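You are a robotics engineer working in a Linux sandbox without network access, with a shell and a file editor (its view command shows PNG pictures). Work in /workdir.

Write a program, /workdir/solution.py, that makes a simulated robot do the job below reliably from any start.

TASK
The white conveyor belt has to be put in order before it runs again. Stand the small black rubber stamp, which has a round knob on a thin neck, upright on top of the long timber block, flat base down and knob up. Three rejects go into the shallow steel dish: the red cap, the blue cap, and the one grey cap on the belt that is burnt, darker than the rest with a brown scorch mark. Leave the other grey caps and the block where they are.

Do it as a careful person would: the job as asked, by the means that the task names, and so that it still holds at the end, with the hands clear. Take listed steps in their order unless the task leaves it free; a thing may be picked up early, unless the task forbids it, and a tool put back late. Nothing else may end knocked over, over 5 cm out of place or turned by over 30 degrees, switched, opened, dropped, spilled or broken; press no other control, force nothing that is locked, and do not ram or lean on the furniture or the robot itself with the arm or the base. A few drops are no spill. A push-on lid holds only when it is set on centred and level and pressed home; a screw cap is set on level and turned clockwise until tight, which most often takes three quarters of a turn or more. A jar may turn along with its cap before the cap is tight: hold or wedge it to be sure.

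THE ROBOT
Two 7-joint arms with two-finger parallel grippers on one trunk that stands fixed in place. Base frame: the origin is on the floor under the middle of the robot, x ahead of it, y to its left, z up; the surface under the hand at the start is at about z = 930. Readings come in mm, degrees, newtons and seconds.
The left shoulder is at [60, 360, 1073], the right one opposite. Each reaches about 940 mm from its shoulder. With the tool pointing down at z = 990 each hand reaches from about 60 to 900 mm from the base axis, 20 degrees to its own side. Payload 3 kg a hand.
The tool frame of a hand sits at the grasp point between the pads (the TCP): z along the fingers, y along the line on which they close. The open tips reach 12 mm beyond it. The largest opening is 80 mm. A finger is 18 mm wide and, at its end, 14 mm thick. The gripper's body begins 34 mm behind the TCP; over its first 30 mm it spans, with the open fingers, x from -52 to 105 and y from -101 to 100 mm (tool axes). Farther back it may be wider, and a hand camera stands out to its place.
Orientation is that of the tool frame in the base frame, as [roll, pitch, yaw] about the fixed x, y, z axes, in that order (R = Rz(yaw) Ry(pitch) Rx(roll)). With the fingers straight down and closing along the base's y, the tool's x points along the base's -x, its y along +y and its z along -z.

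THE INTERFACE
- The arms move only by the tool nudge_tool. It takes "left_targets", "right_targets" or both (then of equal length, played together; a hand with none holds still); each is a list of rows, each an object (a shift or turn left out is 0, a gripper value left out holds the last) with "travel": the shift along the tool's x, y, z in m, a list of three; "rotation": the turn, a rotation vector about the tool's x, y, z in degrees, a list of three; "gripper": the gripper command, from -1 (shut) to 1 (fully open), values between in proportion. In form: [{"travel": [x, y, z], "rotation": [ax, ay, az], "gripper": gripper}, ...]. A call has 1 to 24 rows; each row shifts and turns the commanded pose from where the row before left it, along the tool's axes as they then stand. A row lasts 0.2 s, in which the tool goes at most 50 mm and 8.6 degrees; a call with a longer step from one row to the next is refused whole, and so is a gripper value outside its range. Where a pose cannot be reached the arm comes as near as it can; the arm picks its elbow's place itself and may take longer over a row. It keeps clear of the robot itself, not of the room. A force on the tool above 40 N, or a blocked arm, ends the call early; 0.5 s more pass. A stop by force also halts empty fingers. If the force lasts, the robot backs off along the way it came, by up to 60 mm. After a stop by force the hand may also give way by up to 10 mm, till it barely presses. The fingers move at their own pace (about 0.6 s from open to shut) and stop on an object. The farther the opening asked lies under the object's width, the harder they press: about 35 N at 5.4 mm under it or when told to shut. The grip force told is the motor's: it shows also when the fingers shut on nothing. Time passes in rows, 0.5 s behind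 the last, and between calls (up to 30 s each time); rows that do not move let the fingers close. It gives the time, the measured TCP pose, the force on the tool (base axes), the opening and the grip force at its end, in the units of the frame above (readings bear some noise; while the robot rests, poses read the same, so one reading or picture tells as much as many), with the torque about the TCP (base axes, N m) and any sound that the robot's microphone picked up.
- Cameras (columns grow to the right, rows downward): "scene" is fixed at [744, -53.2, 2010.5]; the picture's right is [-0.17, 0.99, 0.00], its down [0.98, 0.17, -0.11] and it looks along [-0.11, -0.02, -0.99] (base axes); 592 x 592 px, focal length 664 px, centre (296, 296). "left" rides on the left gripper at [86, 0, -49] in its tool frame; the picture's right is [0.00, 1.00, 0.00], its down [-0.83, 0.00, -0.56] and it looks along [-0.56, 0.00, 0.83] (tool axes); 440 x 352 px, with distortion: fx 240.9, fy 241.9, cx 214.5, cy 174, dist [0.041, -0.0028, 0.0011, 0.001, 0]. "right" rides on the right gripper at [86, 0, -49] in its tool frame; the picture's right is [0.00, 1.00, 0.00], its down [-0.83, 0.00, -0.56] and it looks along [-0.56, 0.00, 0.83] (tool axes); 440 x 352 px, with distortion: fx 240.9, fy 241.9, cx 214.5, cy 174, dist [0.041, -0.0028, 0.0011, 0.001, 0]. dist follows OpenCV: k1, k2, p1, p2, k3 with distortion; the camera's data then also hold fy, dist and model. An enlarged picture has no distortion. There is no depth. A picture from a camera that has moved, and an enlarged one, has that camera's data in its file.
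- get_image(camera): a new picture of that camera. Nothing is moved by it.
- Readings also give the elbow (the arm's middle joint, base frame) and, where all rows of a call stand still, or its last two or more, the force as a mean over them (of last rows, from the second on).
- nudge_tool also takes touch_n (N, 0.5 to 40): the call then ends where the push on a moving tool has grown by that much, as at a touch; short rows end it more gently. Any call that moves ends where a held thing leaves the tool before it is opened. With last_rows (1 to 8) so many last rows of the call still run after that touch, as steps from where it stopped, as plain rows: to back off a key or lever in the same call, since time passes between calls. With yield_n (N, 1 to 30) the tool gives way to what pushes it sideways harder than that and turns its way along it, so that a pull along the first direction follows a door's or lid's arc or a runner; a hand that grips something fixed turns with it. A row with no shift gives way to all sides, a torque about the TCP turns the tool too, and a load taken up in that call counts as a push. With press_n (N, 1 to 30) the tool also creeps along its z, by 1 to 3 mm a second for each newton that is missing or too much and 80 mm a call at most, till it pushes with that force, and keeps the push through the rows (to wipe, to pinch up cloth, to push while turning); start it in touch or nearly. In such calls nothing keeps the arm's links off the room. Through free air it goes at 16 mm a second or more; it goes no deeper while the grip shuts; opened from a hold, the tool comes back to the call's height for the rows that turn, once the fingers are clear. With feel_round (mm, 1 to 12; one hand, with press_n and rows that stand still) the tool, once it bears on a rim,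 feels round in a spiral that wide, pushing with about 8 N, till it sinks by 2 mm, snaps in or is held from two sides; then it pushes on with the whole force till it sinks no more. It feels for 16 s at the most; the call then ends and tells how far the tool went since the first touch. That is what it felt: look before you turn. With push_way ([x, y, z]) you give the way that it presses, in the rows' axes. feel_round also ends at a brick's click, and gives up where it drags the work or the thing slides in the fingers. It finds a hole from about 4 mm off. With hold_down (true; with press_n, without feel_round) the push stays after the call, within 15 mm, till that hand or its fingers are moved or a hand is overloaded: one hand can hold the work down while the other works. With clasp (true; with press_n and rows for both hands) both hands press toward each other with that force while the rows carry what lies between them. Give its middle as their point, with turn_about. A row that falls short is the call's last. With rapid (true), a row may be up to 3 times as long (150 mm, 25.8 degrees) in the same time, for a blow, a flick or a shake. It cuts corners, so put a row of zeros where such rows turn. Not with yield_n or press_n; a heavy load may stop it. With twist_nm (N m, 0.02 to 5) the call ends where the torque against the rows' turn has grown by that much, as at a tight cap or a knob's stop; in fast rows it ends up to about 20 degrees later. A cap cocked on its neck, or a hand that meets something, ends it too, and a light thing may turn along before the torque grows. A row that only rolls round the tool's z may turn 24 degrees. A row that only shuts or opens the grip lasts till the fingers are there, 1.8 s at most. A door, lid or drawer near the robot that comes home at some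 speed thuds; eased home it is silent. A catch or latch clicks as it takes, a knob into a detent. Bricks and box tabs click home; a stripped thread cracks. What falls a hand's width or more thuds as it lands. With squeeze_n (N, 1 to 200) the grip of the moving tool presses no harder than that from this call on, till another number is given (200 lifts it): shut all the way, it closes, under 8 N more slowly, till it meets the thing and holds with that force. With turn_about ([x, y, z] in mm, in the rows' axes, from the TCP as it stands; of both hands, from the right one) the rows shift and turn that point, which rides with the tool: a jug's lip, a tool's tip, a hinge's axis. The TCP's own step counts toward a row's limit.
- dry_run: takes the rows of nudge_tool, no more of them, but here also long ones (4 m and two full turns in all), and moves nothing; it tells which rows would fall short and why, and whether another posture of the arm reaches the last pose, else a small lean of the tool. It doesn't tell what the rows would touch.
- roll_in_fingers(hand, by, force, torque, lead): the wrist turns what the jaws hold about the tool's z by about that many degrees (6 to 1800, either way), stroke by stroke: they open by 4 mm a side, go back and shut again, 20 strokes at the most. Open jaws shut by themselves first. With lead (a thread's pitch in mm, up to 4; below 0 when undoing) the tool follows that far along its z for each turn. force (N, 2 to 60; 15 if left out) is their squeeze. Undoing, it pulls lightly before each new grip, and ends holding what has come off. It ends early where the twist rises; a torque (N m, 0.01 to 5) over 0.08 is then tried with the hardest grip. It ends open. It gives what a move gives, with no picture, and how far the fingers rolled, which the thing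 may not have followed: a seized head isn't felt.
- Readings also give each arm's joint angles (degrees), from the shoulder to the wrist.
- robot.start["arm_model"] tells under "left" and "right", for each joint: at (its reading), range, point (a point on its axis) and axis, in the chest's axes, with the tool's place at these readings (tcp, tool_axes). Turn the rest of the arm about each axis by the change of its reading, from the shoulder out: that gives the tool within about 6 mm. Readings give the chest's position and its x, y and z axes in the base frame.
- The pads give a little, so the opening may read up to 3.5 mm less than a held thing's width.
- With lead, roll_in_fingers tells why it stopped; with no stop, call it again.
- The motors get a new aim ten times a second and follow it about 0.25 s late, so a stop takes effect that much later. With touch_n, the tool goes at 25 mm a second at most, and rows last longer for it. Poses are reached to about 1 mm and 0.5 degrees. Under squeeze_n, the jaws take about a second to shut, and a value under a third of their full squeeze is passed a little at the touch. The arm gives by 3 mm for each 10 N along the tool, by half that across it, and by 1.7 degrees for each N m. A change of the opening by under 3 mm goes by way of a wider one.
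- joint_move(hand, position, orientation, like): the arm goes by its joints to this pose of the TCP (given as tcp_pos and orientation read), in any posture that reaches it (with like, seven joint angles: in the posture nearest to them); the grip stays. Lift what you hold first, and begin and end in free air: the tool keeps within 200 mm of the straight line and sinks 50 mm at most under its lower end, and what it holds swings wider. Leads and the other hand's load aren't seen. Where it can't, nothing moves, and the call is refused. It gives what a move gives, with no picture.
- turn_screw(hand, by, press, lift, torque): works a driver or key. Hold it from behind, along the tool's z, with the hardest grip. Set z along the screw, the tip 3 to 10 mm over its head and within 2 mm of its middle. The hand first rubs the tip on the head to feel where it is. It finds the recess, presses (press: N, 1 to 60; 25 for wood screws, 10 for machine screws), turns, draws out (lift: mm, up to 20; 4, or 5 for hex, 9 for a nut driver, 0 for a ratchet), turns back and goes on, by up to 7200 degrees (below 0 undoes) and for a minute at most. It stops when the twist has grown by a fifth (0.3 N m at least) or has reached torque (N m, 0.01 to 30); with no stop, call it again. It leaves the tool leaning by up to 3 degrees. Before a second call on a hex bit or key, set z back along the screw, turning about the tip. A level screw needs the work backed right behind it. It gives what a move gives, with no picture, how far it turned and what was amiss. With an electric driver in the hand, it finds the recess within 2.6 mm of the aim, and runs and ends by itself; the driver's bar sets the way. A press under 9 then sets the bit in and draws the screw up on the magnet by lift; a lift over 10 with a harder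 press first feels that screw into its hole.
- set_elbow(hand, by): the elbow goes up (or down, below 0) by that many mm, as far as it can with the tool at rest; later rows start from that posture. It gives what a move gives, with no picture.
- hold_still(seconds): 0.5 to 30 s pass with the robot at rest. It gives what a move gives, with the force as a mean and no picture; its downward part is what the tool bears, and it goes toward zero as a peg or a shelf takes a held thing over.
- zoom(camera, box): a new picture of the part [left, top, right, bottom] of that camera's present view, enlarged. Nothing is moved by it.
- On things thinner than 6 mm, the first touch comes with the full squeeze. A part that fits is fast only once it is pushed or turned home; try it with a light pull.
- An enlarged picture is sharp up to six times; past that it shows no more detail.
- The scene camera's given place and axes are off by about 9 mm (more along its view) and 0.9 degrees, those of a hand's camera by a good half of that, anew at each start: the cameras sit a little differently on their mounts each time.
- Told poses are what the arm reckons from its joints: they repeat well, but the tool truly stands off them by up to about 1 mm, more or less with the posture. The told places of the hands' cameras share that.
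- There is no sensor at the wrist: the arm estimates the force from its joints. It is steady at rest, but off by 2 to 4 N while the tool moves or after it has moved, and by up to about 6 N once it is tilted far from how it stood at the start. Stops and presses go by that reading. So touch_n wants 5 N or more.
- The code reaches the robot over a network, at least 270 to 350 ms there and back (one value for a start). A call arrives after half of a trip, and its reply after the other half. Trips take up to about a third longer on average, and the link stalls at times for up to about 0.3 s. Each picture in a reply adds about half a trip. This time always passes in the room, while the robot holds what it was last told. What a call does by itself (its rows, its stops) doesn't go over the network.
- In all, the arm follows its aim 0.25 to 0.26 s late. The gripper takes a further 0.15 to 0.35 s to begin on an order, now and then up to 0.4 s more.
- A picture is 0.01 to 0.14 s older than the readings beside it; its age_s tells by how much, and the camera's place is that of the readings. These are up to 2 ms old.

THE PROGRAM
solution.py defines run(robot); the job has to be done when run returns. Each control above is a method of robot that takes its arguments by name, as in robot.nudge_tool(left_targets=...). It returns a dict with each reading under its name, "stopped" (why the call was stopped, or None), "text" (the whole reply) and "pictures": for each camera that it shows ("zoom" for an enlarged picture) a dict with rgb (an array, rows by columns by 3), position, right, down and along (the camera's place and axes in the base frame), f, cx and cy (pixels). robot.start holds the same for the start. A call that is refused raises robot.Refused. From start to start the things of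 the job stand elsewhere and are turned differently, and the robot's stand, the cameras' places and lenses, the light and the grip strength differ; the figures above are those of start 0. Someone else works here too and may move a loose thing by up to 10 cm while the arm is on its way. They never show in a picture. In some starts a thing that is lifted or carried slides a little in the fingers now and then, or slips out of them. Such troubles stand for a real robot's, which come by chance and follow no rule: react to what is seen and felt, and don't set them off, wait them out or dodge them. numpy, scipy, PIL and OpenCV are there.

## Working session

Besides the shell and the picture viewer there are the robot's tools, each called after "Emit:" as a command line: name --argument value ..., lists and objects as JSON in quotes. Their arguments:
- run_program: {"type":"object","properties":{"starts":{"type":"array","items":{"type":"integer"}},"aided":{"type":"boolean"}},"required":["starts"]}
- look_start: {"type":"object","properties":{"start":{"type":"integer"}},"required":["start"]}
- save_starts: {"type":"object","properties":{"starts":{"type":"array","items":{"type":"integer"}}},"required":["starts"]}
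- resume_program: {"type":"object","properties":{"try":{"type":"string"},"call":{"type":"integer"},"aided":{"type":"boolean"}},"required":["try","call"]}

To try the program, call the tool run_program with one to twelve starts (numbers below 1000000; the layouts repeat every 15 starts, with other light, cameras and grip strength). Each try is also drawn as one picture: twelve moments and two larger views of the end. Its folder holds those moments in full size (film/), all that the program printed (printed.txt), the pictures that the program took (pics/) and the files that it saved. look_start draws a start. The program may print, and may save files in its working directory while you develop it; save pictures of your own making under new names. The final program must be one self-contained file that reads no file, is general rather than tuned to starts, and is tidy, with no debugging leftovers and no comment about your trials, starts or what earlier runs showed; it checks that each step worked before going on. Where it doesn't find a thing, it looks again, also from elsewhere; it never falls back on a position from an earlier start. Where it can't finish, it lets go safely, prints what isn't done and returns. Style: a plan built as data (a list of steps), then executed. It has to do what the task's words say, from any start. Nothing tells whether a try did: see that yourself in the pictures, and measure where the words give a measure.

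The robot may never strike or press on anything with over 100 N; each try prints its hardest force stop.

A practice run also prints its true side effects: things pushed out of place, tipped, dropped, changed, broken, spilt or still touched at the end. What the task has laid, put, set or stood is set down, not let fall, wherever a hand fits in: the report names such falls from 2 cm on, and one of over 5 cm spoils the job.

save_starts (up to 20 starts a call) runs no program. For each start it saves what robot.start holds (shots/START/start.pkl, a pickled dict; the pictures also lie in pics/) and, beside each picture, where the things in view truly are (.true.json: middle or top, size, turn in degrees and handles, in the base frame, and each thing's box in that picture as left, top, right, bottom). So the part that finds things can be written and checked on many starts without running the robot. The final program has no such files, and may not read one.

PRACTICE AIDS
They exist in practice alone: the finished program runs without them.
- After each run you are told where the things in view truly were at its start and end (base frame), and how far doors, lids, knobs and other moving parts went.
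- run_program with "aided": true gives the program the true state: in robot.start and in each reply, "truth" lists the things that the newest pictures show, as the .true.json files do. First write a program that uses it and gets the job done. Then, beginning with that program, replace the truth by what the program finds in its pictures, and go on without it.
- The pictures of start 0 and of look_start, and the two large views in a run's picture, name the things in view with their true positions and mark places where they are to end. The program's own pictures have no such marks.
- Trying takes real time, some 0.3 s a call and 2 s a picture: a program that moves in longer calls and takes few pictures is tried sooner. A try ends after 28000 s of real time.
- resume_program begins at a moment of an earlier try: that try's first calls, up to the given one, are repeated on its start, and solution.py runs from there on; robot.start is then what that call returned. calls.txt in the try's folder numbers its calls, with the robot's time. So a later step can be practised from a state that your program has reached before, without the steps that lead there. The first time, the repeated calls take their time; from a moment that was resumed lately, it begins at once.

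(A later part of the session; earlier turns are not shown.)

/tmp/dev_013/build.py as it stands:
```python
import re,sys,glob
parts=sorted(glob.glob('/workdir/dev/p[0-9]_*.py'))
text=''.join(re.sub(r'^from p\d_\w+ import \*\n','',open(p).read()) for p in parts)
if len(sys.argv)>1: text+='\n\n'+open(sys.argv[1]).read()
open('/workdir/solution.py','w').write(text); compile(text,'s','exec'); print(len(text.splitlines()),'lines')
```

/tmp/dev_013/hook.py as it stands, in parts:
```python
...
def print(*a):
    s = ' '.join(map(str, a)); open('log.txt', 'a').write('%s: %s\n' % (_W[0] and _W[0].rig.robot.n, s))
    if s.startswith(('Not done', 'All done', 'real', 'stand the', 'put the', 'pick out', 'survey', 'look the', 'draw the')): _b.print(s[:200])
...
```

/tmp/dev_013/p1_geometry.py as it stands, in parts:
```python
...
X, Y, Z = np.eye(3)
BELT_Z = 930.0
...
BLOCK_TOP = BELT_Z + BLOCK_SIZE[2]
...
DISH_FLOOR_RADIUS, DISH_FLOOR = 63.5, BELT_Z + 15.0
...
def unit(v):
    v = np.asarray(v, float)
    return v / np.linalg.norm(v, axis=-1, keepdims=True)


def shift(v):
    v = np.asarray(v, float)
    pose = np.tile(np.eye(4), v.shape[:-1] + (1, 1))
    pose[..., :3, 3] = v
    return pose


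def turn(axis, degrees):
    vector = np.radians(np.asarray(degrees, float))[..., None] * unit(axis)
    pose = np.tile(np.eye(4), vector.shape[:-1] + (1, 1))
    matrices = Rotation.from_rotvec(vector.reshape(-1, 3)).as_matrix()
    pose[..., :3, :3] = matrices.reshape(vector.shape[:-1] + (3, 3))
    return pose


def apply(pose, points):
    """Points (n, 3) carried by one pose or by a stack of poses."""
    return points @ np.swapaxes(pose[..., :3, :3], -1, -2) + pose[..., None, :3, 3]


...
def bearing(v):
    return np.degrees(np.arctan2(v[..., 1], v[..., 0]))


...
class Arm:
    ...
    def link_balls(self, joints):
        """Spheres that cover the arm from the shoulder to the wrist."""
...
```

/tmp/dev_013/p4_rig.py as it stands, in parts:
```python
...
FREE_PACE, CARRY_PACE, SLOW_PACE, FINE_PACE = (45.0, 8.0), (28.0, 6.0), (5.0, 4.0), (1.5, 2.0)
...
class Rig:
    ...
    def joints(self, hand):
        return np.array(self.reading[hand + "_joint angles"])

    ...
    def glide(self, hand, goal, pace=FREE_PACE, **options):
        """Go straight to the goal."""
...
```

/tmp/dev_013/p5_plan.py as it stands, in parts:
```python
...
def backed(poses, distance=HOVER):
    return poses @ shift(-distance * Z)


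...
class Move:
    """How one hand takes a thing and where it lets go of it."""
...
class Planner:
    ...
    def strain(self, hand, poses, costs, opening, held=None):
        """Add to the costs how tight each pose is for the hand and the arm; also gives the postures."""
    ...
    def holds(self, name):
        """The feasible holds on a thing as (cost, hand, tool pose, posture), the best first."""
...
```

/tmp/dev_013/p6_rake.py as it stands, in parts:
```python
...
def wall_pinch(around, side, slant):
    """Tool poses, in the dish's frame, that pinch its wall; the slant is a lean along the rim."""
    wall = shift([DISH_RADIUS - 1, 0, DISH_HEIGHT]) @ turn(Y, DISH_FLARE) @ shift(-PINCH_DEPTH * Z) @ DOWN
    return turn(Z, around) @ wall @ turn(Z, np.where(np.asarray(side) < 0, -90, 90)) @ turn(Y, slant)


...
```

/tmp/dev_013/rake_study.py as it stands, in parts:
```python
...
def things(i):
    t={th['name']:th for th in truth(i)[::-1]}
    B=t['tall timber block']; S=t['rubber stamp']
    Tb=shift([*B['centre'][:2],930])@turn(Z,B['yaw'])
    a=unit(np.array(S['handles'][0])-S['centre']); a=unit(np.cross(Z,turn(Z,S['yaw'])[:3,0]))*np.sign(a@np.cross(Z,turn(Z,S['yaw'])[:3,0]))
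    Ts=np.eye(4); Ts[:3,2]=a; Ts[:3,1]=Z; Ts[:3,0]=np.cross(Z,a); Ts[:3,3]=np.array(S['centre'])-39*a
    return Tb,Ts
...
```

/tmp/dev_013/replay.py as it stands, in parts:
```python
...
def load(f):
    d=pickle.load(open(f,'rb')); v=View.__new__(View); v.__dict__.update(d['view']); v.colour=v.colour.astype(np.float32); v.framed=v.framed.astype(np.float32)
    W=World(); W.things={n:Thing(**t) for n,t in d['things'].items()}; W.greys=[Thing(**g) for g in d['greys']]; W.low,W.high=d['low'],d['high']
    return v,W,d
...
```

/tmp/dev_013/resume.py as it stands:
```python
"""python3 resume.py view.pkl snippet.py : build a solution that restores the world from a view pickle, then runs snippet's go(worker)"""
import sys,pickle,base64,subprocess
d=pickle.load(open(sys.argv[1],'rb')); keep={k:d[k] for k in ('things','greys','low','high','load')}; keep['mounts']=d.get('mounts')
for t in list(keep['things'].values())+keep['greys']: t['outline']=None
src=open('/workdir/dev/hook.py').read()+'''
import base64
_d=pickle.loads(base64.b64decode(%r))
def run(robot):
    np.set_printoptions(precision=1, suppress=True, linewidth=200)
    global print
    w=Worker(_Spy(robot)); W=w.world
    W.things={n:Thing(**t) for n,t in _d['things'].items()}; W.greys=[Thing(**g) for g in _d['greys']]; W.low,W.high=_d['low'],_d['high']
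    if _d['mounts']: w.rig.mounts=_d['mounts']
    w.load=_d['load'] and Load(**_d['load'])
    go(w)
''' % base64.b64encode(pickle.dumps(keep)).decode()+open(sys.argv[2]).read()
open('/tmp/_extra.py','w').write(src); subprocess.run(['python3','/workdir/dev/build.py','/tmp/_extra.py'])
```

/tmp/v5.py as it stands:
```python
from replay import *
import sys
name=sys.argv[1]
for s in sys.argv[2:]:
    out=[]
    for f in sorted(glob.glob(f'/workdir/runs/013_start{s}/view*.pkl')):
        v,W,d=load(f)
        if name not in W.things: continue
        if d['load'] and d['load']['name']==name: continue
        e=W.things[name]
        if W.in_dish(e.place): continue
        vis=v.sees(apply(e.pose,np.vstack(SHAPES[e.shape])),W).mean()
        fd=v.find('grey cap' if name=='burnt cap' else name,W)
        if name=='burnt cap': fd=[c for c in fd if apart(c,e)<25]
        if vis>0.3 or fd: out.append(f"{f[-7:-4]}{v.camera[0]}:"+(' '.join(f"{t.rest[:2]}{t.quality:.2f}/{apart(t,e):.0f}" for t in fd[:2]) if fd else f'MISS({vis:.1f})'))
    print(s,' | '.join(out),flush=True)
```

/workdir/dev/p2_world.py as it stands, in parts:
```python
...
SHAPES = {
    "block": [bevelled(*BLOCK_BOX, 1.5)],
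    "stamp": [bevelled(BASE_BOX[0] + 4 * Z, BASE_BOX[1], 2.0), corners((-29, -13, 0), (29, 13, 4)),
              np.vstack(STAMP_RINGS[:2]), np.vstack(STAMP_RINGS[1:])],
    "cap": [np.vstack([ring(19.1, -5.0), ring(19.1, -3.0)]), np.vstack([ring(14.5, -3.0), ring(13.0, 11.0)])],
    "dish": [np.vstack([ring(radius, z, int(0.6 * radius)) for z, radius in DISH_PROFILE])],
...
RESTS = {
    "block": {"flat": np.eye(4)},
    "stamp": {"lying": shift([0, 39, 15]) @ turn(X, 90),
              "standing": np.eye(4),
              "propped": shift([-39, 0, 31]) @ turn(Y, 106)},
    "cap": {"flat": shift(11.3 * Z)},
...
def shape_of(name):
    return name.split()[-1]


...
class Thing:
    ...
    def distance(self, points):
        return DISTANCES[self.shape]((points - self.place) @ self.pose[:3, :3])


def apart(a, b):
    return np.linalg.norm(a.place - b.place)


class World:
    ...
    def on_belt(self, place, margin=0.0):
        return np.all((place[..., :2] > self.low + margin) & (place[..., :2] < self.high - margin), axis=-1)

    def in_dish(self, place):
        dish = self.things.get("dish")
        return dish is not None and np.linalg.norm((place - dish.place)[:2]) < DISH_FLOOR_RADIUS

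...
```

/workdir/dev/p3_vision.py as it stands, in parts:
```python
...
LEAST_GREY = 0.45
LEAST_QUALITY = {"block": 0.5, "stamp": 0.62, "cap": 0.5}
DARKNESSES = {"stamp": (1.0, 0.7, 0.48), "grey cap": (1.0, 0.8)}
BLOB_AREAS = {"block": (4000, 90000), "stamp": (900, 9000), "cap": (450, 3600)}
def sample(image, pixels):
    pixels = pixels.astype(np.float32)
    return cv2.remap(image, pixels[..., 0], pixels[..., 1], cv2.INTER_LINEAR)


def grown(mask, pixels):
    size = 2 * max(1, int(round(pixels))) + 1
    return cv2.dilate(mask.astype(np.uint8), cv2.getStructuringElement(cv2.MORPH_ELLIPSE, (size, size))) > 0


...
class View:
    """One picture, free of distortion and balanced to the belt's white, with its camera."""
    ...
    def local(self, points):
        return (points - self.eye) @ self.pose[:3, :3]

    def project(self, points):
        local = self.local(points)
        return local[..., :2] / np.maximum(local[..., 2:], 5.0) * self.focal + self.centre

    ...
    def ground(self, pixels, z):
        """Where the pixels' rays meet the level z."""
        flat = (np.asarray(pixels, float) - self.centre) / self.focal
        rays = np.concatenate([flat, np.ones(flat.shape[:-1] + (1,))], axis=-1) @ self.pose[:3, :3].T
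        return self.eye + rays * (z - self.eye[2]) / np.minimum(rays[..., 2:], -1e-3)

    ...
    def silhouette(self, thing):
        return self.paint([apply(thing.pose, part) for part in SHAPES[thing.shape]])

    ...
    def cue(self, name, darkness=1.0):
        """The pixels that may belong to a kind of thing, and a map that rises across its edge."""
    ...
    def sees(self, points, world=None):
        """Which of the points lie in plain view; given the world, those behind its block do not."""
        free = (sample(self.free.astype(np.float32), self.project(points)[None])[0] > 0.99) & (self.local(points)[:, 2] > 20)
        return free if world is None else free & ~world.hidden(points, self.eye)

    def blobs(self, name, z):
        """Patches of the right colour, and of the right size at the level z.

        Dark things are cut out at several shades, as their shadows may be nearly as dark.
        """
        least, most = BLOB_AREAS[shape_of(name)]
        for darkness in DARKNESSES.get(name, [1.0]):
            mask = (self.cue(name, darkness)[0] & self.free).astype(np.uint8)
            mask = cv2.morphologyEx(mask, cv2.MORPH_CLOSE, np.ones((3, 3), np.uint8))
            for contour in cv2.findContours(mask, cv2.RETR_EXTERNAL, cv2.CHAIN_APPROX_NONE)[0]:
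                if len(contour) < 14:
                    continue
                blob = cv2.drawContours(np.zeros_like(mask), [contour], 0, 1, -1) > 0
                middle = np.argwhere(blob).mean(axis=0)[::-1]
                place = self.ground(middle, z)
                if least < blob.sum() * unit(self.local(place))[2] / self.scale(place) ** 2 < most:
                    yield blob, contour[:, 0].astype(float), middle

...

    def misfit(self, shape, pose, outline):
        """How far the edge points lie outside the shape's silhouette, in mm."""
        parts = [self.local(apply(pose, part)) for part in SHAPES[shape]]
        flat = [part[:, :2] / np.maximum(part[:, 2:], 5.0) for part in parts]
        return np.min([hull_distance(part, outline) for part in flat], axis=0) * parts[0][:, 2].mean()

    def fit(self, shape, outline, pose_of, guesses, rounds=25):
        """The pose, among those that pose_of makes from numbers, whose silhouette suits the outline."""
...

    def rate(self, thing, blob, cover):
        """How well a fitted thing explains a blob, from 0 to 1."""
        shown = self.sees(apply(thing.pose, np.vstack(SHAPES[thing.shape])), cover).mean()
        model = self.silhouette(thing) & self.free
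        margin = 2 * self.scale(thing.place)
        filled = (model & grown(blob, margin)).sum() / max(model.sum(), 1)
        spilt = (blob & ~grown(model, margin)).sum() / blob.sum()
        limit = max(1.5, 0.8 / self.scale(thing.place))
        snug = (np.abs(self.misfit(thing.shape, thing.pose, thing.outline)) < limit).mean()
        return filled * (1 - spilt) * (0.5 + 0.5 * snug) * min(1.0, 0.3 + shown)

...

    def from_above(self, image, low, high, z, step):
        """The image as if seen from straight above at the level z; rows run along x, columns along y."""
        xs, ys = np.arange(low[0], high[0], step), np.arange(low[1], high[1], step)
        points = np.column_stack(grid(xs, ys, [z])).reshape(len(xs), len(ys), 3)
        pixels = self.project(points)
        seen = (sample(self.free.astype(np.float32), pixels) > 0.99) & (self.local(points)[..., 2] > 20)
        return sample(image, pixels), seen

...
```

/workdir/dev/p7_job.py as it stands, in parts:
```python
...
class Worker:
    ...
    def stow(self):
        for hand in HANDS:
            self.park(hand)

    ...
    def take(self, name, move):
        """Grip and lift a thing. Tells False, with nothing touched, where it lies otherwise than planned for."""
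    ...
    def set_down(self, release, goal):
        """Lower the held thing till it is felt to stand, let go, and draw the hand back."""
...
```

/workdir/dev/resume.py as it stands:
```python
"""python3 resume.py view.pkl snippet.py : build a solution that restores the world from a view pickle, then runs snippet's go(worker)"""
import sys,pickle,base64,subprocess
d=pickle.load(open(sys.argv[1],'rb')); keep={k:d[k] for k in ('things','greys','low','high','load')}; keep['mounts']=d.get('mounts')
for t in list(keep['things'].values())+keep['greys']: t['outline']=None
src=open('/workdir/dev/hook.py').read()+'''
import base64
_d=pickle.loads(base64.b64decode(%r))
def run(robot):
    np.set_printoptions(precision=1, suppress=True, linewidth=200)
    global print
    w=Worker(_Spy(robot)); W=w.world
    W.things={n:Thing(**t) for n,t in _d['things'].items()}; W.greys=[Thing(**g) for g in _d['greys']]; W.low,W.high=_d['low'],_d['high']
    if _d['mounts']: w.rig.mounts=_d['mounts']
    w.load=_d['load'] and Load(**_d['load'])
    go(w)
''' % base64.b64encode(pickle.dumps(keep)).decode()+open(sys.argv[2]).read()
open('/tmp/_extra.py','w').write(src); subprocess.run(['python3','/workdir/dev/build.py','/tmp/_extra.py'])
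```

View /tmp/d.png

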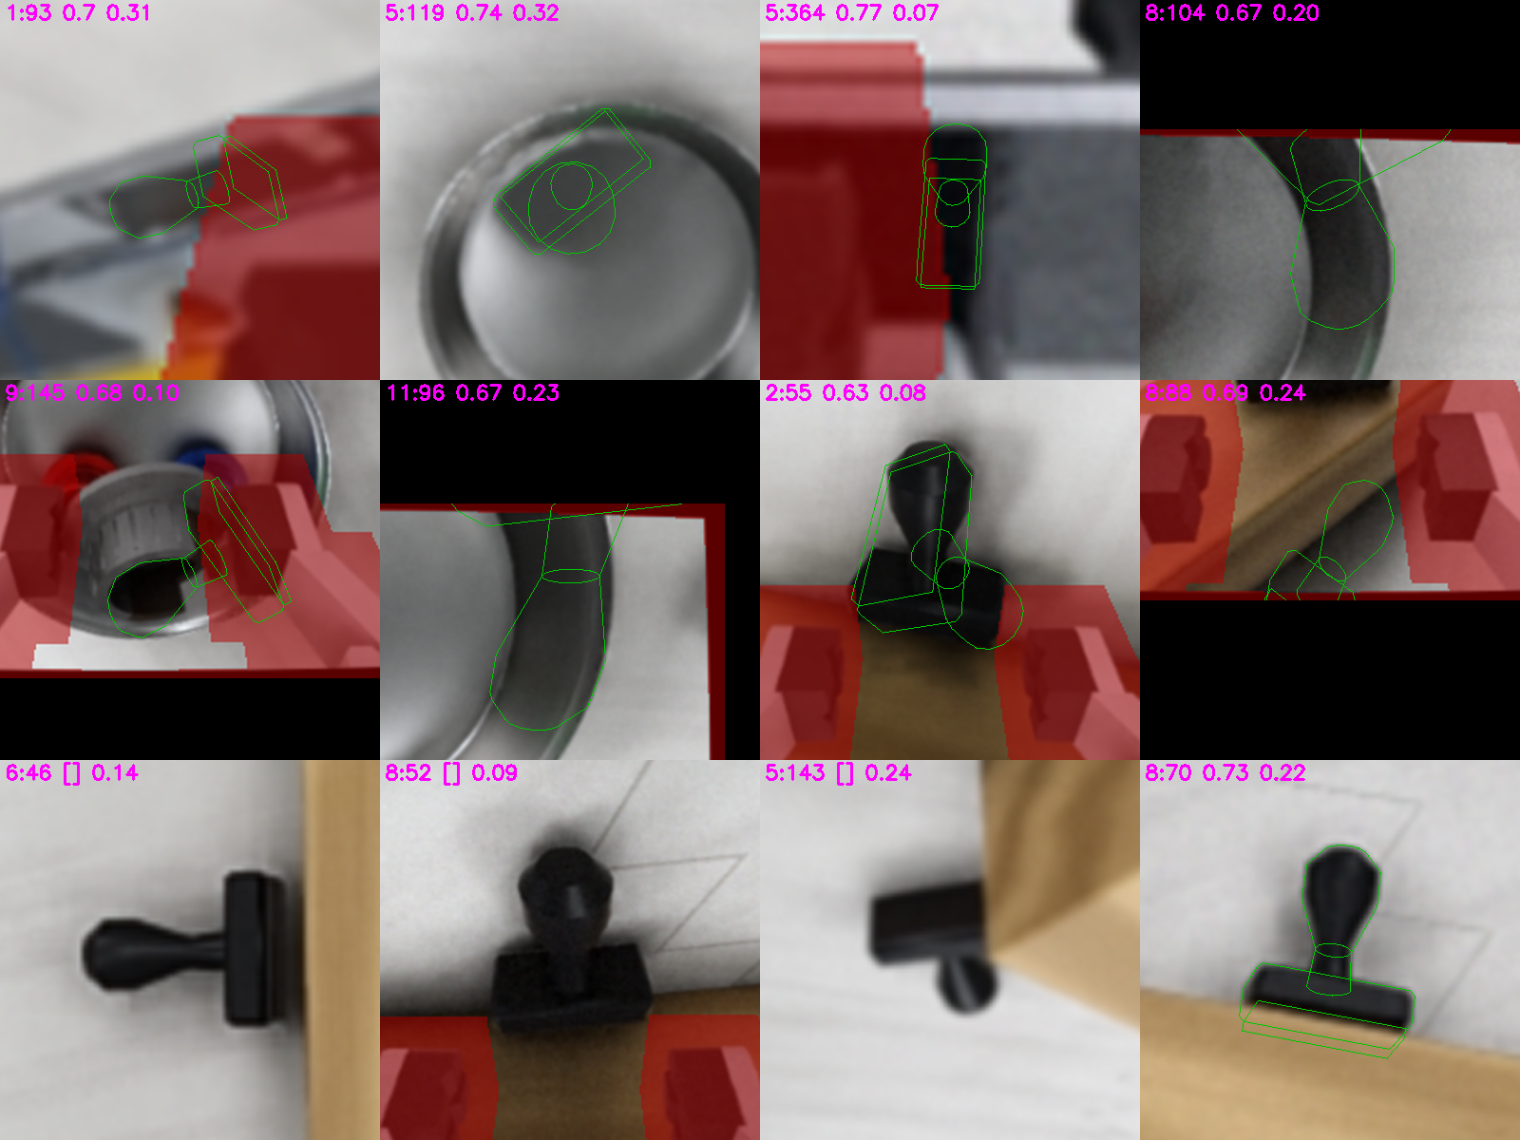

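```bash
cd /workdir/dev; python3 - <<'E'
s=open('p3_vision.py').read()
a=s.index('    def blobs(self'); b=s.index('    def misfit(self')
s=s[:a]+'''    def blobs(self, name, z, last):
        """Patches of the right colour, and of the right size at the level z.

        A dark thing may merge with its shadow, so it is cut out at several shades, and round its last known place.
        """
        masks = [self.cue(name, darkness)[0] for darkness in DARKNESSES.get(name, [1.0])]
        if last and name in DARKNESSES and self.sees(last.place[None])[0]:
            masks += [mask & grown(self.silhouette(last), 3 * self.scale(last.place)) for mask in masks[:2]]
        least, most = BLOB_AREAS[shape_of(name)]
        for mask in masks:
            mask = cv2.morphologyEx((mask & self.free).astype(np.uint8), cv2.MORPH_CLOSE, np.ones((3, 3), np.uint8))
            for contour in cv2.findContours(mask, cv2.RETR_EXTERNAL, cv2.CHAIN_APPROX_NONE)[0]:
                if len(contour) < 14:
                    continue
                blob = cv2.drawContours(np.zeros_like(mask), [contour], 0, 1, -1) > 0
                middle = np.argwhere(blob).mean(axis=0)[::-1]
                place = self.ground(middle, z)
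                if least < blob.sum() * unit(self.local(place))[2] / self.scale(place) ** 2 < most:
                    yield blob, middle

    def crossings(self, mask, steps, z, cover):
        """Short lines of pixels that run outward across a mask's border, without those where something covers it."""
        contour = np.vstack(cv2.findContours(mask.astype(np.uint8), cv2.RETR_EXTERNAL, cv2.CHAIN_APPROX_NONE)[0])
        contour = contour[np.linspace(0, len(contour) - 1, min(len(contour), 120)).astype(int)].astype(float)
        soft = cv2.GaussianBlur(mask.astype(np.float32), (0, 0), 1.5)
        outward = -np.dstack([sample(cv2.Sobel(soft, -1, *way), contour) for way in ((1, 0), (0, 1))])
        lines = contour + steps[:, None] * outward / (np.linalg.norm(outward, axis=2, keepdims=True) + 1e-6)
        return lines[self.sees(self.ground(lines[:, -1], z), cover)]

    def outline(self, name, lines):
        """The rays of the points at which lines of pixels leave a thing."""
        fall = np.maximum(-np.diff(sample(self.cue(name)[1], lines), axis=1), 0)[..., None] ** 3 + 1e-12
        edge = (fall * (lines[:, 1:] + lines[:, :-1]) / 2).sum(axis=1) / fall.sum(axis=1)
        return (edge - self.centre) / self.focal

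'''+s[b:]
a=s.index('    def rate(self'); b=s.index('    def from_above(self')
s=s[:a]+'''    def rate(self, name, thing, blob, cover):
        """How well a fitted thing explains a blob, from 0 to 1."""
        points, scale = apply(thing.pose, np.vstack(SHAPES[thing.shape])), self.scale(thing.place)
        model, margin = self.silhouette(thing), max(2 * scale, 2.0)
        if not (model & blob).any():
            return 0.0
        lines = self.crossings(model, np.array([-margin, margin + 1]), points[:, 2].mean(), cover)
        if len(lines) < 12:
            return 0.0
        crisp = (np.diff(sample(self.cue(name)[1], lines), axis=1) < -0.07).mean()
        snug = (np.abs(self.misfit(thing.shape, thing.pose, thing.outline)) < max(1.5, 0.8 / scale)).mean()
        filled = (model & self.free & grown(blob, margin)).sum() / (model & self.free).sum()
        spilt = (blob & ~grown(model, margin)).sum() / blob.sum()
        shown = self.sees(points, cover).mean()
        return float(filled * (1 - spilt) * (0.3 + 0.7 * crisp) * (0.5 + 0.5 * snug) * min(1.0, 0.15 + shown))

    def find(self, name, world):
        """All things of this kind that the picture shows on the belt, the likeliest first."""
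        shape, block = shape_of(name), world.things.get("block")
        cover = None if name == "block" or block is None else world
        tall = {"block": 60.0, "stamp": 18.0, "cap": 11.0}[shape]
        turns = {"block": np.arange(0, 180, 20), "stamp": np.arange(0, 360, 20), "cap": [0]}[shape]
        found = []
        for blob, middle in self.blobs(name, BELT_Z + tall, world.things.get(name)):
            levels = [BELT_Z]
            if cover and block.distance(self.ground(middle, BLOCK_TOP + tall)) < 50:
                levels.append(BLOCK_TOP)
            if shape == "cap" and world.in_dish(self.ground(middle, DISH_FLOOR + tall)):
                levels = [DISH_FLOOR]
            for level, (rest, resting) in product(levels, RESTS[shape].items()):
                place = self.ground(middle, level + tall + 12 * (rest == "standing"))
                lines = self.crossings(blob, np.linspace(-2.0, 3.5, 12), level + tall, cover)
                if len(lines) < 12 or not world.on_belt(place, -20) or unit(self.eye - place)[2] < 0.25:
                    continue
                outline = self.outline(name, lines)
                pose = self.fit(shape, outline, lambda v: shift([v[0], v[1], level]) @ turn(Z, sum(v[2:])) @ resting,
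                                [np.r_[place[:2], angle][:2 if shape == "cap" else 3] for angle in turns])
                thing = Thing(shape, pose, rest, level, outline=outline)
                foot = apply(pose @ np.linalg.inv(resting), Z[None])[0]
                if not cover or (block.distance(foot) < 3) == (level == BLOCK_TOP):
                    thing.quality = self.rate(name, thing, blob, cover)
                    found.append(thing)
        distinct = []
        for thing in sorted(found, key=lambda thing: -thing.quality):
            if thing.quality > LEAST_QUALITY[shape] and all(apart(thing, other) > 25 for other in distinct):
                distinct.append(thing)
        return distinct

'''+s[b:]
s=s.replace('LEAST_QUALITY = {"block": 0.5, "stamp": 0.62, "cap": 0.5}','LEAST_QUALITY = {"block": 0.4, "stamp": 0.5, "cap": 0.5}')
open('p3_vision.py','w').write(s)
E
time (./py /tmp/v5.py stamp 1 2 4 5 6 7 > /tmp/a.txt &  ./py /tmp/v5.py stamp 8 9 10 11 12 13 > /tmp/b.txt; wait); cat /tmp/a.txt /tmp/b.txt
```

```text
1 047s:ly0.97/1 | 066s:ly0.99/1 | 069s:st0.60/120 pr0.53/16 | 071s:pr0.77/28 st0.61/101 | 089s:ly0.97/12 | 093r:ly0.90/8 ly0.63/465 | 124r:ly0.90/3 ly0.62/465 | 155r:ly0.88/1 ly0.64/463 | 256s:ly0.97/3 | 258s:ly0.88/3
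2 047s:ly0.94/1 | 055r:ly0.87/2 pr0.55/64 | 080l:ly0.89/1 | 097l:MISS(1.0) | 100l:st0.88/1 | 105r:st0.94/2 pr0.70/54 | 171s:st0.98/1 | 173s:st1.00/1
4 047s:ly0.91/0 | 056r:ly0.97/1 pr0.66/67 | 064l:ly0.98/0 | 089r:st0.74/1
5 046s:ly1.00/1 | 069s:ly0.94/111 | 089s:ly1.00/52 | 093r:ly0.85/48 | 115r:ly0.79/2 | 143r:MISS(0.8) | 148s:ly1.00/3 | 172s:ly1.00/0 | 175s:ly0.98/0 | 177s:ly0.53/59 | 192l:MISS(1.0) | 195l:MISS(1.0) | 198s:ly1.00/239 | 203r:ly0.68/1 | 213l:MISS(0.5) | 231s:ly0.50/161 | 251s:ly0.93/108 | 256r:ly0.82/108 | 265r:ly0.63/3 | 287r:ly0.80/1 | 293r:ly0.75/2 | 302s:MISS(1.0) | 305s:st0.65/61 | 308s:MISS(1.0) | 326s:ly0.96/52 | 331l:ly0.95/51 | 340l:ly0.99/1 | 358l:MISS(1.0) | 364l:st0.97/1 pr0.69/575 | 434s:st1.00/1 | 436s:st1.00/1
6 046s:MISS(1.0) | 052l:ly0.95/6 | 057l:ly0.87/1 | 066r:ly0.90/1 | 071s:MISS(1.0) | 077l:ly0.93/16 | 085l:ly0.80/16 | 092r:ly0.84/16 | 097s:ly0.79/16 | 117l:MISS(1.0) | 125l:st0.99/17 | 236s:st0.99/1 | 238s:st1.00/1
7 047s:ly0.98/1 | 054l:ly0.88/1 | 060l:ly0.88/0 | 066l:ly0.86/2 | 070s:ly0.98/1 | 075l:ly0.96/1 | 095l:st0.93/1 | 163s:st0.99/1 | 165s:st1.00/1
8 047s:ly0.80/1 | 052l:ly0.85/1 | 058l:ly0.82/1 | 066l:ly0.79/1 | 070s:ly0.79/1 | 088l:st0.91/2 | 254s:st0.74/14 | 256s:st0.74/13
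9 047s:ly0.91/1 | 055l:ly0.92/2 pr0.59/68 | 060l:ly0.80/0 | 067l:ly0.88/2 | 087l:st0.99/1 | 156s:st0.98/1 | 158s:st0.91/1
10 048s:ly0.97/1 | 065s:ly0.74/0 | 090s:ly0.98/1 | 106s:st0.61/159 pr0.59/118 | 129s:ly0.98/9
11 046s:ly0.96/1 | 054l:ly0.94/2 pr0.55/68 | 059l:ly0.92/1 | 081l:st0.85/1 | 151s:st0.97/1 pr0.52/42 | 153s:st0.92/1
12 046s:ly0.98/0 | 053r:ly0.91/2 pr0.53/77 | 070r:st0.99/2 | 138s:st0.99/2 | 140s:st0.93/2
13 047s:ly0.99/1 | 071s:ly0.96/26 | 089s:ly0.96/205 | 094l:ly0.94/206 | 116s:MISS(1.0) | 134s:ly0.98/24 | 139l:ly0.97/26 | 146l:ly0.91/1 | 162l:st0.93/2 | 238s:st0.98/0 | 240s:st1.00/0
real	7m20.605s
user	12m29.969s
sys	0m1.190s
```

```bash
cd /workdir/dev; cat > /tmp/v7.py <<'E'
from replay import *
import p3_vision
v,W,d=load('/workdir/runs/013_start6/view046.pkl')
e=W.things['stamp']; print(e.place,e.rest)
_r=View.rate
def r(self,name,thing,blob,cover):
    q=_r(self,name,thing,blob,cover)
    if apart(thing,e)<90: print(thing.rest,thing.floor,thing.place,bearing(thing.pose[:3,2]).round(),round(q,2),blob.sum(),len(thing.outline))
    return q
View.rate=r
t=time.time(); v.find('stamp',W); print(time.time()-t)
for b,m in v.blobs('stamp',948,e): print(m,b.sum(),v.ground(m,948))
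c=v.project(e.place).astype(int); print((v.colour.max(2)[c[1]-30:c[1]+30:4,c[0]-8:c[0]+22:1]*100).astype(int))
E
./py /tmp/v7.py
```

```text
[678.2  22.4 945. ] lying
lying 930.0 [708.6  70.  945. ] -142.0 0.25 842 93
standing 930.0 [688.1  68.7 930. ] 0.0 0.24 842 93
propped 930.0 [678.1  24.2 961. ] 78.0 0.45 842 93
lying 930.0 [668.1  77.3 945. ] -59.0 0.23 794 96
standing 930.0 [683.7  70.1 930. ] 0.0 0.24 794 96
propped 930.0 [676.6  24.5 961. ] 76.0 0.46 794 96
lying 930.0 [668.4  75.9 945. ] -57.0 0.2 715 100
standing 930.0 [683.9  70.5 930. ] 0.0 0.26 715 100
propped 930.0 [678.7  24.  961. ] 78.0 0.47 715 100
lying 930.0 [708.6  70.1 945. ] -142.0 0.25 827 92
standing 930.0 [675.9  56.7 930. ] 0.0 0.13 827 92
propped 930.0 [678.2  24.1 961. ] 78.0 0.45 827 92
lying 930.0 [708.9  71.5 945. ] -142.0 0.25 783 94
standing 930.0 [683.8  70.  930. ] 0.0 0.25 783 94
propped 930.0 [694.2  91.6 961. ] -106.0 0.41 783 94
9.722071170806885
[ 75.6 483.6] 302 [471.  273.4 948. ]
[110.1 445.6] 1149 [523.6 198.2 948. ]
[387.6 393.4] 488 [ 496.4 -329.4  948. ]
[383.7 379.5] 1217 [ 523.2 -328.9  948. ]
[172.1 343.6] 842 [682.7  46.6 948. ]
[559.1  96.3] 447 [ 988.3 -814.9  948. ]
[110.  445.5] 937 [523.8 198.4 948. ]
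[294.  401.6] 510 [ 522.6 -154.4  948. ]
[172.  343.6] 794 [682.7  46.8 948. ]
[109.5 445.3] 532 [524.4 199.2 948. ]
[171.2 343.8] 715 [682.7  48.2 948. ]
[171.8 343.7] 827 [682.6  47.2 948. ]
[171.7 343.7] 783 [682.7  47.3 948. ]
[[84 83 81 79 77 76 75 73 72 69 68 68 68 70 79 85 82 79 78 78 78 78 78 78 78 77 78 81 81 81]
 [83 82 80 78 77 75 73 71 69 67 66 65 65 66 77 84 82 79 77 78 78 79 79 78 77 76 77 80 81 81]
 [79 78 76 74 73 72 69 66 65 63 62 61 60 63 75 84 82 78 77 77 77 77 78 79 77 76 78 80 81 82]
 [77 76 73 70 70 70 63 58 56 52 50 51 51 56 73 84 82 78 78 78 77 78 78 78 78 76 77 80 82 83]
 [14 14 14 12  3  6 14 11 15 27 38 34 34 45 71 83 80 77 77 77 77 77 78 78 77 77 78 80 82 84]
 [14 14 14 13  3  5 16 12 13 17 25 24 23 32 70 83 79 77 77 77 77 77 78 78 78 77 78 80 82 85]
 [14 14 14 13  8  6 16 12 12 14 19 19 19 29 69 83 80 78 78 78 77 77 77 77 77 77 78 80 82 85]
 [13 13 13 14 14  6 14  9 12 13 16 16 16 26 68 82 80 78 77 77 77 76 77 77 77 78 79 81 83 86]
 [14 13 13 13 10  5 14  9 11 12 15 15 15 25 65 81 80 78 77 76 77 76 77 77 78 78 79 81 84 87]
 [14 14 14 13  8  5 14  9 11 12 15 15 15 25 64 82 82 79 78 77 77 76 77 77 79 79 80 81 84 87]
 [15 14 14 14  8  5 13  8 11 12 15 16 16 22 54 80 81 78 78 77 77 76 77 77 78 79 81 82 85 87]
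 [13 13 13 12  6  4 13 10 12 14 20 24 23 26 53 79 81 78 77 76 77 77 77 77 79 80 82 83 86 89]
 [71 67 64 61 58 54 51 45 45 45 41 41 41 41 55 77 81 79 78 77 78 78 77 77 78 80 81 83 86 89]
 [79 77 75 72 69 65 62 58 56 54 53 54 54 54 57 76 79 78 78 77 77 78 78 77 78 81 82 84 86 89]
 [84 82 80 78 75 72 70 67 64 62 59 59 59 59 58 75 79 79 78 77 77 77 78 78 79 80 83 84 87 89]]
```

```bash
cd /workdir/dev; sed -i 's/"lying": shift(\[0, 39, 15\])/"lying": shift([0, 27, 15])/; s/"propped": shift(\[-39, 0, 31\])/"propped": shift([-33, 0, 31])/' p2_world.py; sed -i 's/"block": 0.4, "stamp": 0.5, "cap": 0.5/"block": 0.4, "stamp": 0.71, "cap": 0.5/' p3_vision.py; ./py /tmp/v7.py | head -8; time (./py /tmp/v5.py "burnt cap" 1 2 5 6 > /tmp/a.txt &  ./py /tmp/v5.py "burnt cap" 8 9 13  > /tmp/b.txt; wait); cat /tmp/a.txt /tmp/b.txt
```

```text
[678.2  22.4 945. ] lying
lying 930.0 [678.2  22.2 945. ] 78.0 0.99 842 93
standing 930.0 [688.1  68.7 930. ] 0.0 0.24 842 93
propped 930.0 [678.1  24.2 961. ] 78.0 0.45 842 93
lying 930.0 [678.3  22.2 945. ] 78.0 0.99 794 96
standing 930.0 [683.7  70.1 930. ] 0.0 0.24 794 96
propped 930.0 [676.6  24.5 961. ] 76.0 0.46 794 96
lying 930.0 [678.3  22.3 945. ] 78.0 0.99 715 100
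1 056l:fl0.60/4 | 066s:fl1.00/0 | 069s:fl0.99/0 | 071s:fl0.99/0 | 089s:fl1.00/0 | 093r:fl0.65/5 | 124r:fl0.72/4 | 155r:fl0.70/5 | 195r:fl0.79/4 | 198r:fl0.67/4 | 220r:fl0.52/8 | 237r:fl0.84/5
2 090s:fl0.89/1 | 100l:fl0.77/7 | 152r:fl0.72/4 | 167r:fl0.57/7 | 171s:fl0.82/1 | 175s:fl0.78/2 | 176s:fl0.88/2 | 184r:fl0.64/1 | 197r:fl0.65/0 | 205l:fl0.83/3 | 218l:fl0.80/7
5 053l:fl0.73/3 | 064s:fl0.98/0 | 067s:fl0.98/0 | 069s:fl0.98/0 | 089s:fl0.97/0 | 102l:fl0.79/4 | 119r:fl0.87/4 | 130l:fl0.76/3 | 148s:fl0.98/0 | 152r:fl0.75/1 | 162l:fl0.82/2 | 172s:fl0.97/0 | 175s:fl0.97/0 | 177s:fl0.97/0 | 198s:fl0.97/0 | 203r:fl0.54/4 | 213l:fl0.60/9 | 225s:fl0.97/0 | 228s:fl0.98/0 | 231s:fl0.97/0 | 251s:fl0.98/0 | 256r:fl0.78/4 | 265r:fl0.57/3 | 293r:MISS(0.3) | 302s:MISS(0.3) | 305s:fl0.97/0 | 308s:fl0.98/0 | 326s:fl0.97/0 | 331l:fl0.58/1 | 351s:fl0.98/0 | 378r:MISS(0.6) | 385r:MISS(1.0) | 397r:fl0.84/5 | 404r:fl0.72/5 | 408r:fl0.73/1
6 052l:MISS(0.4) | 071s:fl0.90/0 | 097s:fl0.90/0 | 110s:fl0.90/0 | 146l:fl0.87/6 | 207r:fl0.97/2
8 070s:fl1.00/0 | 081s:fl1.00/0 | 088l:fl0.76/10 | 104r:fl0.61/6 | 234r:fl0.78/5
9 055l:MISS(0.4) | 080s:fl1.00/1 | 102r:MISS(0.7) | 109r:fl0.77/14 | 123r:MISS(0.3) | 138r:fl0.91/3
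13 065s:fl0.93/0 | 068s:fl0.92/0 | 071s:fl0.94/0 | 089s:fl0.95/0 | 110s:fl0.93/0 | 113s:fl0.93/0 | 116s:fl0.92/1 | 134s:fl0.92/0 | 155s:fl0.93/0 | 176l:MISS(0.5) | 183l:fl0.75/10 | 211r:fl0.67/3 | 216r:fl0.91/1
real	1m39.799s
user	2m11.832s
sys	0m0.885s
```

```bash
cd /workdir/dev; cat > /tmp/s.py <<'E'
def go(w):
    P=_b.print; rig=w.rig; h='left'; pl=w.planner; arm=rig.arms[h]; W=w.world
    j=rig.joints(h); P('now',j,rig.pose(h)[:3,3],rig.reading['left_elbow'])
    def room(j):
        L=arm.link_balls(j[None])[0]; d=W.things['stamp'].distance(L[:,:3])-L[:,3]; b=W.things['block'].distance(L[:,:3])-L[:,3]
        return d.min().round(1),d.argmin(),L[d.argmin()],b.min().round(1)
    P('room',room(j))
    for c,hand,g,jj in pl.holds('blue cap')[:2]: P('plan',round(c,1),hand,g[:3,3],jj,room(jj))
    rig.glide(h,backed(rig.pose(h),40),SLOW_PACE); P('up',rig.joints(h),room(rig.joints(h)))
    w.stow()
    poses=W.things['dish'].pose@wall_pinch(np.array([90.]),np.array([1.]),np.array([0.]))
    for a in (90,180,270,0):
      for side in (1,-1):
        g=(W.things['dish'].pose@wall_pinch(np.array([a*1.]),np.array([side*1.]),np.array([0.])))[0]
        r=W.things['dish'].pose@turn(Z,-70)@np.linalg.inv(W.things['dish'].pose)@g
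        c=pl.strain('right',np.array([g,r]),np.zeros(2),30,'dish')[0]
        if c.max()<3: break
      else: continue
      break
    P(a,side,c)
    w.take('dish',Move('right','belt',g,g,0))
    rel=W.things['dish'].pose@turn(Z,-70)@np.linalg.inv(w.load.hold)
    w.set_down(rel,'belt'); w.stow()
E
python3 resume.py ../runs/013_start8/view121.pkl /tmp/s.py
```

```text
1666 lines
```

Emit:
resume_program --try "013_start8" --call 123

```text
start 8: the program crashed; ended at 262 s after 17 calls; force stops 0; side effects: dish was pushed out of place; dish is still touched; picture: runs/018_start8/film.png
truly, at the start (base frame, mm): rubber stamp middle [645.0, 252.0, 945.0], turned -123.0 degrees; tall timber block middle [726.0, 199.0, 975.0], turned -123.0 degrees; moulded cap middle [630.0, -107.0, 941.0], turned 49.0 degrees; steel parts dish middle [717.0, -341.0, 951.0], turned -88.0 degrees; moulded cap middle [893.0, 180.0, 941.0], turned 53.0 degrees; burnt cap middle [867.0, -233.0, 942.0], turned 150.0 degrees
truly, at the end (base frame, mm): rubber stamp middle [677.0, 125.0, 1059.0], turned 29.0 degrees; tall timber block middle [726.0, 199.0, 975.0], turned -123.0 degrees; moulded cap middle [727.0, -379.0, 976.0], turned -6.0 degrees; steel parts dish middle [711.0, -341.0, 974.0], turned -146.0 degrees; moulded cap middle [893.0, 180.0, 941.0], turned 53.0 degrees; burnt cap middle [867.0, -233.0, 942.0], turned 150.0 degrees; moulded cap middle [863.0, -327.0, 942.0], turned 170.0 degrees; moulded cap middle [970.0, -318.0, 942.0], turned 125.0 degrees; moulded cap middle [969.0, -212.0, 942.0], turned 85.0 degrees; conveyor emergency stop middle [301.0, -202.0, 870.0], slid to 0.0 (shut 0.0, open 8.0); moulded cap middle [1083.0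, -126.0, 942.0], turned 110.0 degrees
truly, parts that move: conveyor emergency stop slides from 0 (shut) to 8 (open) mm: 0 at the start, 0 to 0 on the way, 0 at the end
now [   8.6   54.2    5.    56.8   -0.1   47.  -190.1] [893.4 183.7 972.6] [360.1, 308.1, 1191.1]
room (np.float64(15.0), np.int64(10), array([ 727.3,  167.1, 1135.5,   52. ]), np.float64(55.2))
plan 2.9 left [893.  182.1 946.9] [  10.9   56.7    1.3   55.4    2.8   47.2 -190.1] (np.float64(3.3), np.int64(13), array([ 672.2,  174.4, 1137.4,   52. ]), np.float64(33.4))
up [   7.7   47.8    5.6   62.9   -0.2   47.6 -190. ] (np.float64(36.6), np.int64(10), array([ 713.4,  173.4, 1171. ,   52. ]), np.float64(90.7))
180 1 [0.1 0. ]
Traceback (most recent call last):
  File "solution.py", line 1643, in run
    go(w)
    ~~^^^
  File "solution.py", line 1666, in go
    w.set_down(rel,'belt'); w.stow()
    ~~~~~~~~~~^^^^^^^^^^^^
  File "solution.py", line 1441, in set_down
    rig.glide(load.hand, lifted(release), CARRY_PACE)
    ~~~~~~~~~^^^^^^^^^^^^^^^^^^^^^^^^^^^^^^^^^^^^^^^^
  File "solution.py", line 774, in glide
    raise Mishap(f"the {hand} hand ended {distance:.0f} mm from its aim ({stopped or 'out of reach'})")
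<run_path>.Mishap: the right hand ended 13 mm from its aim (out of reach)
```

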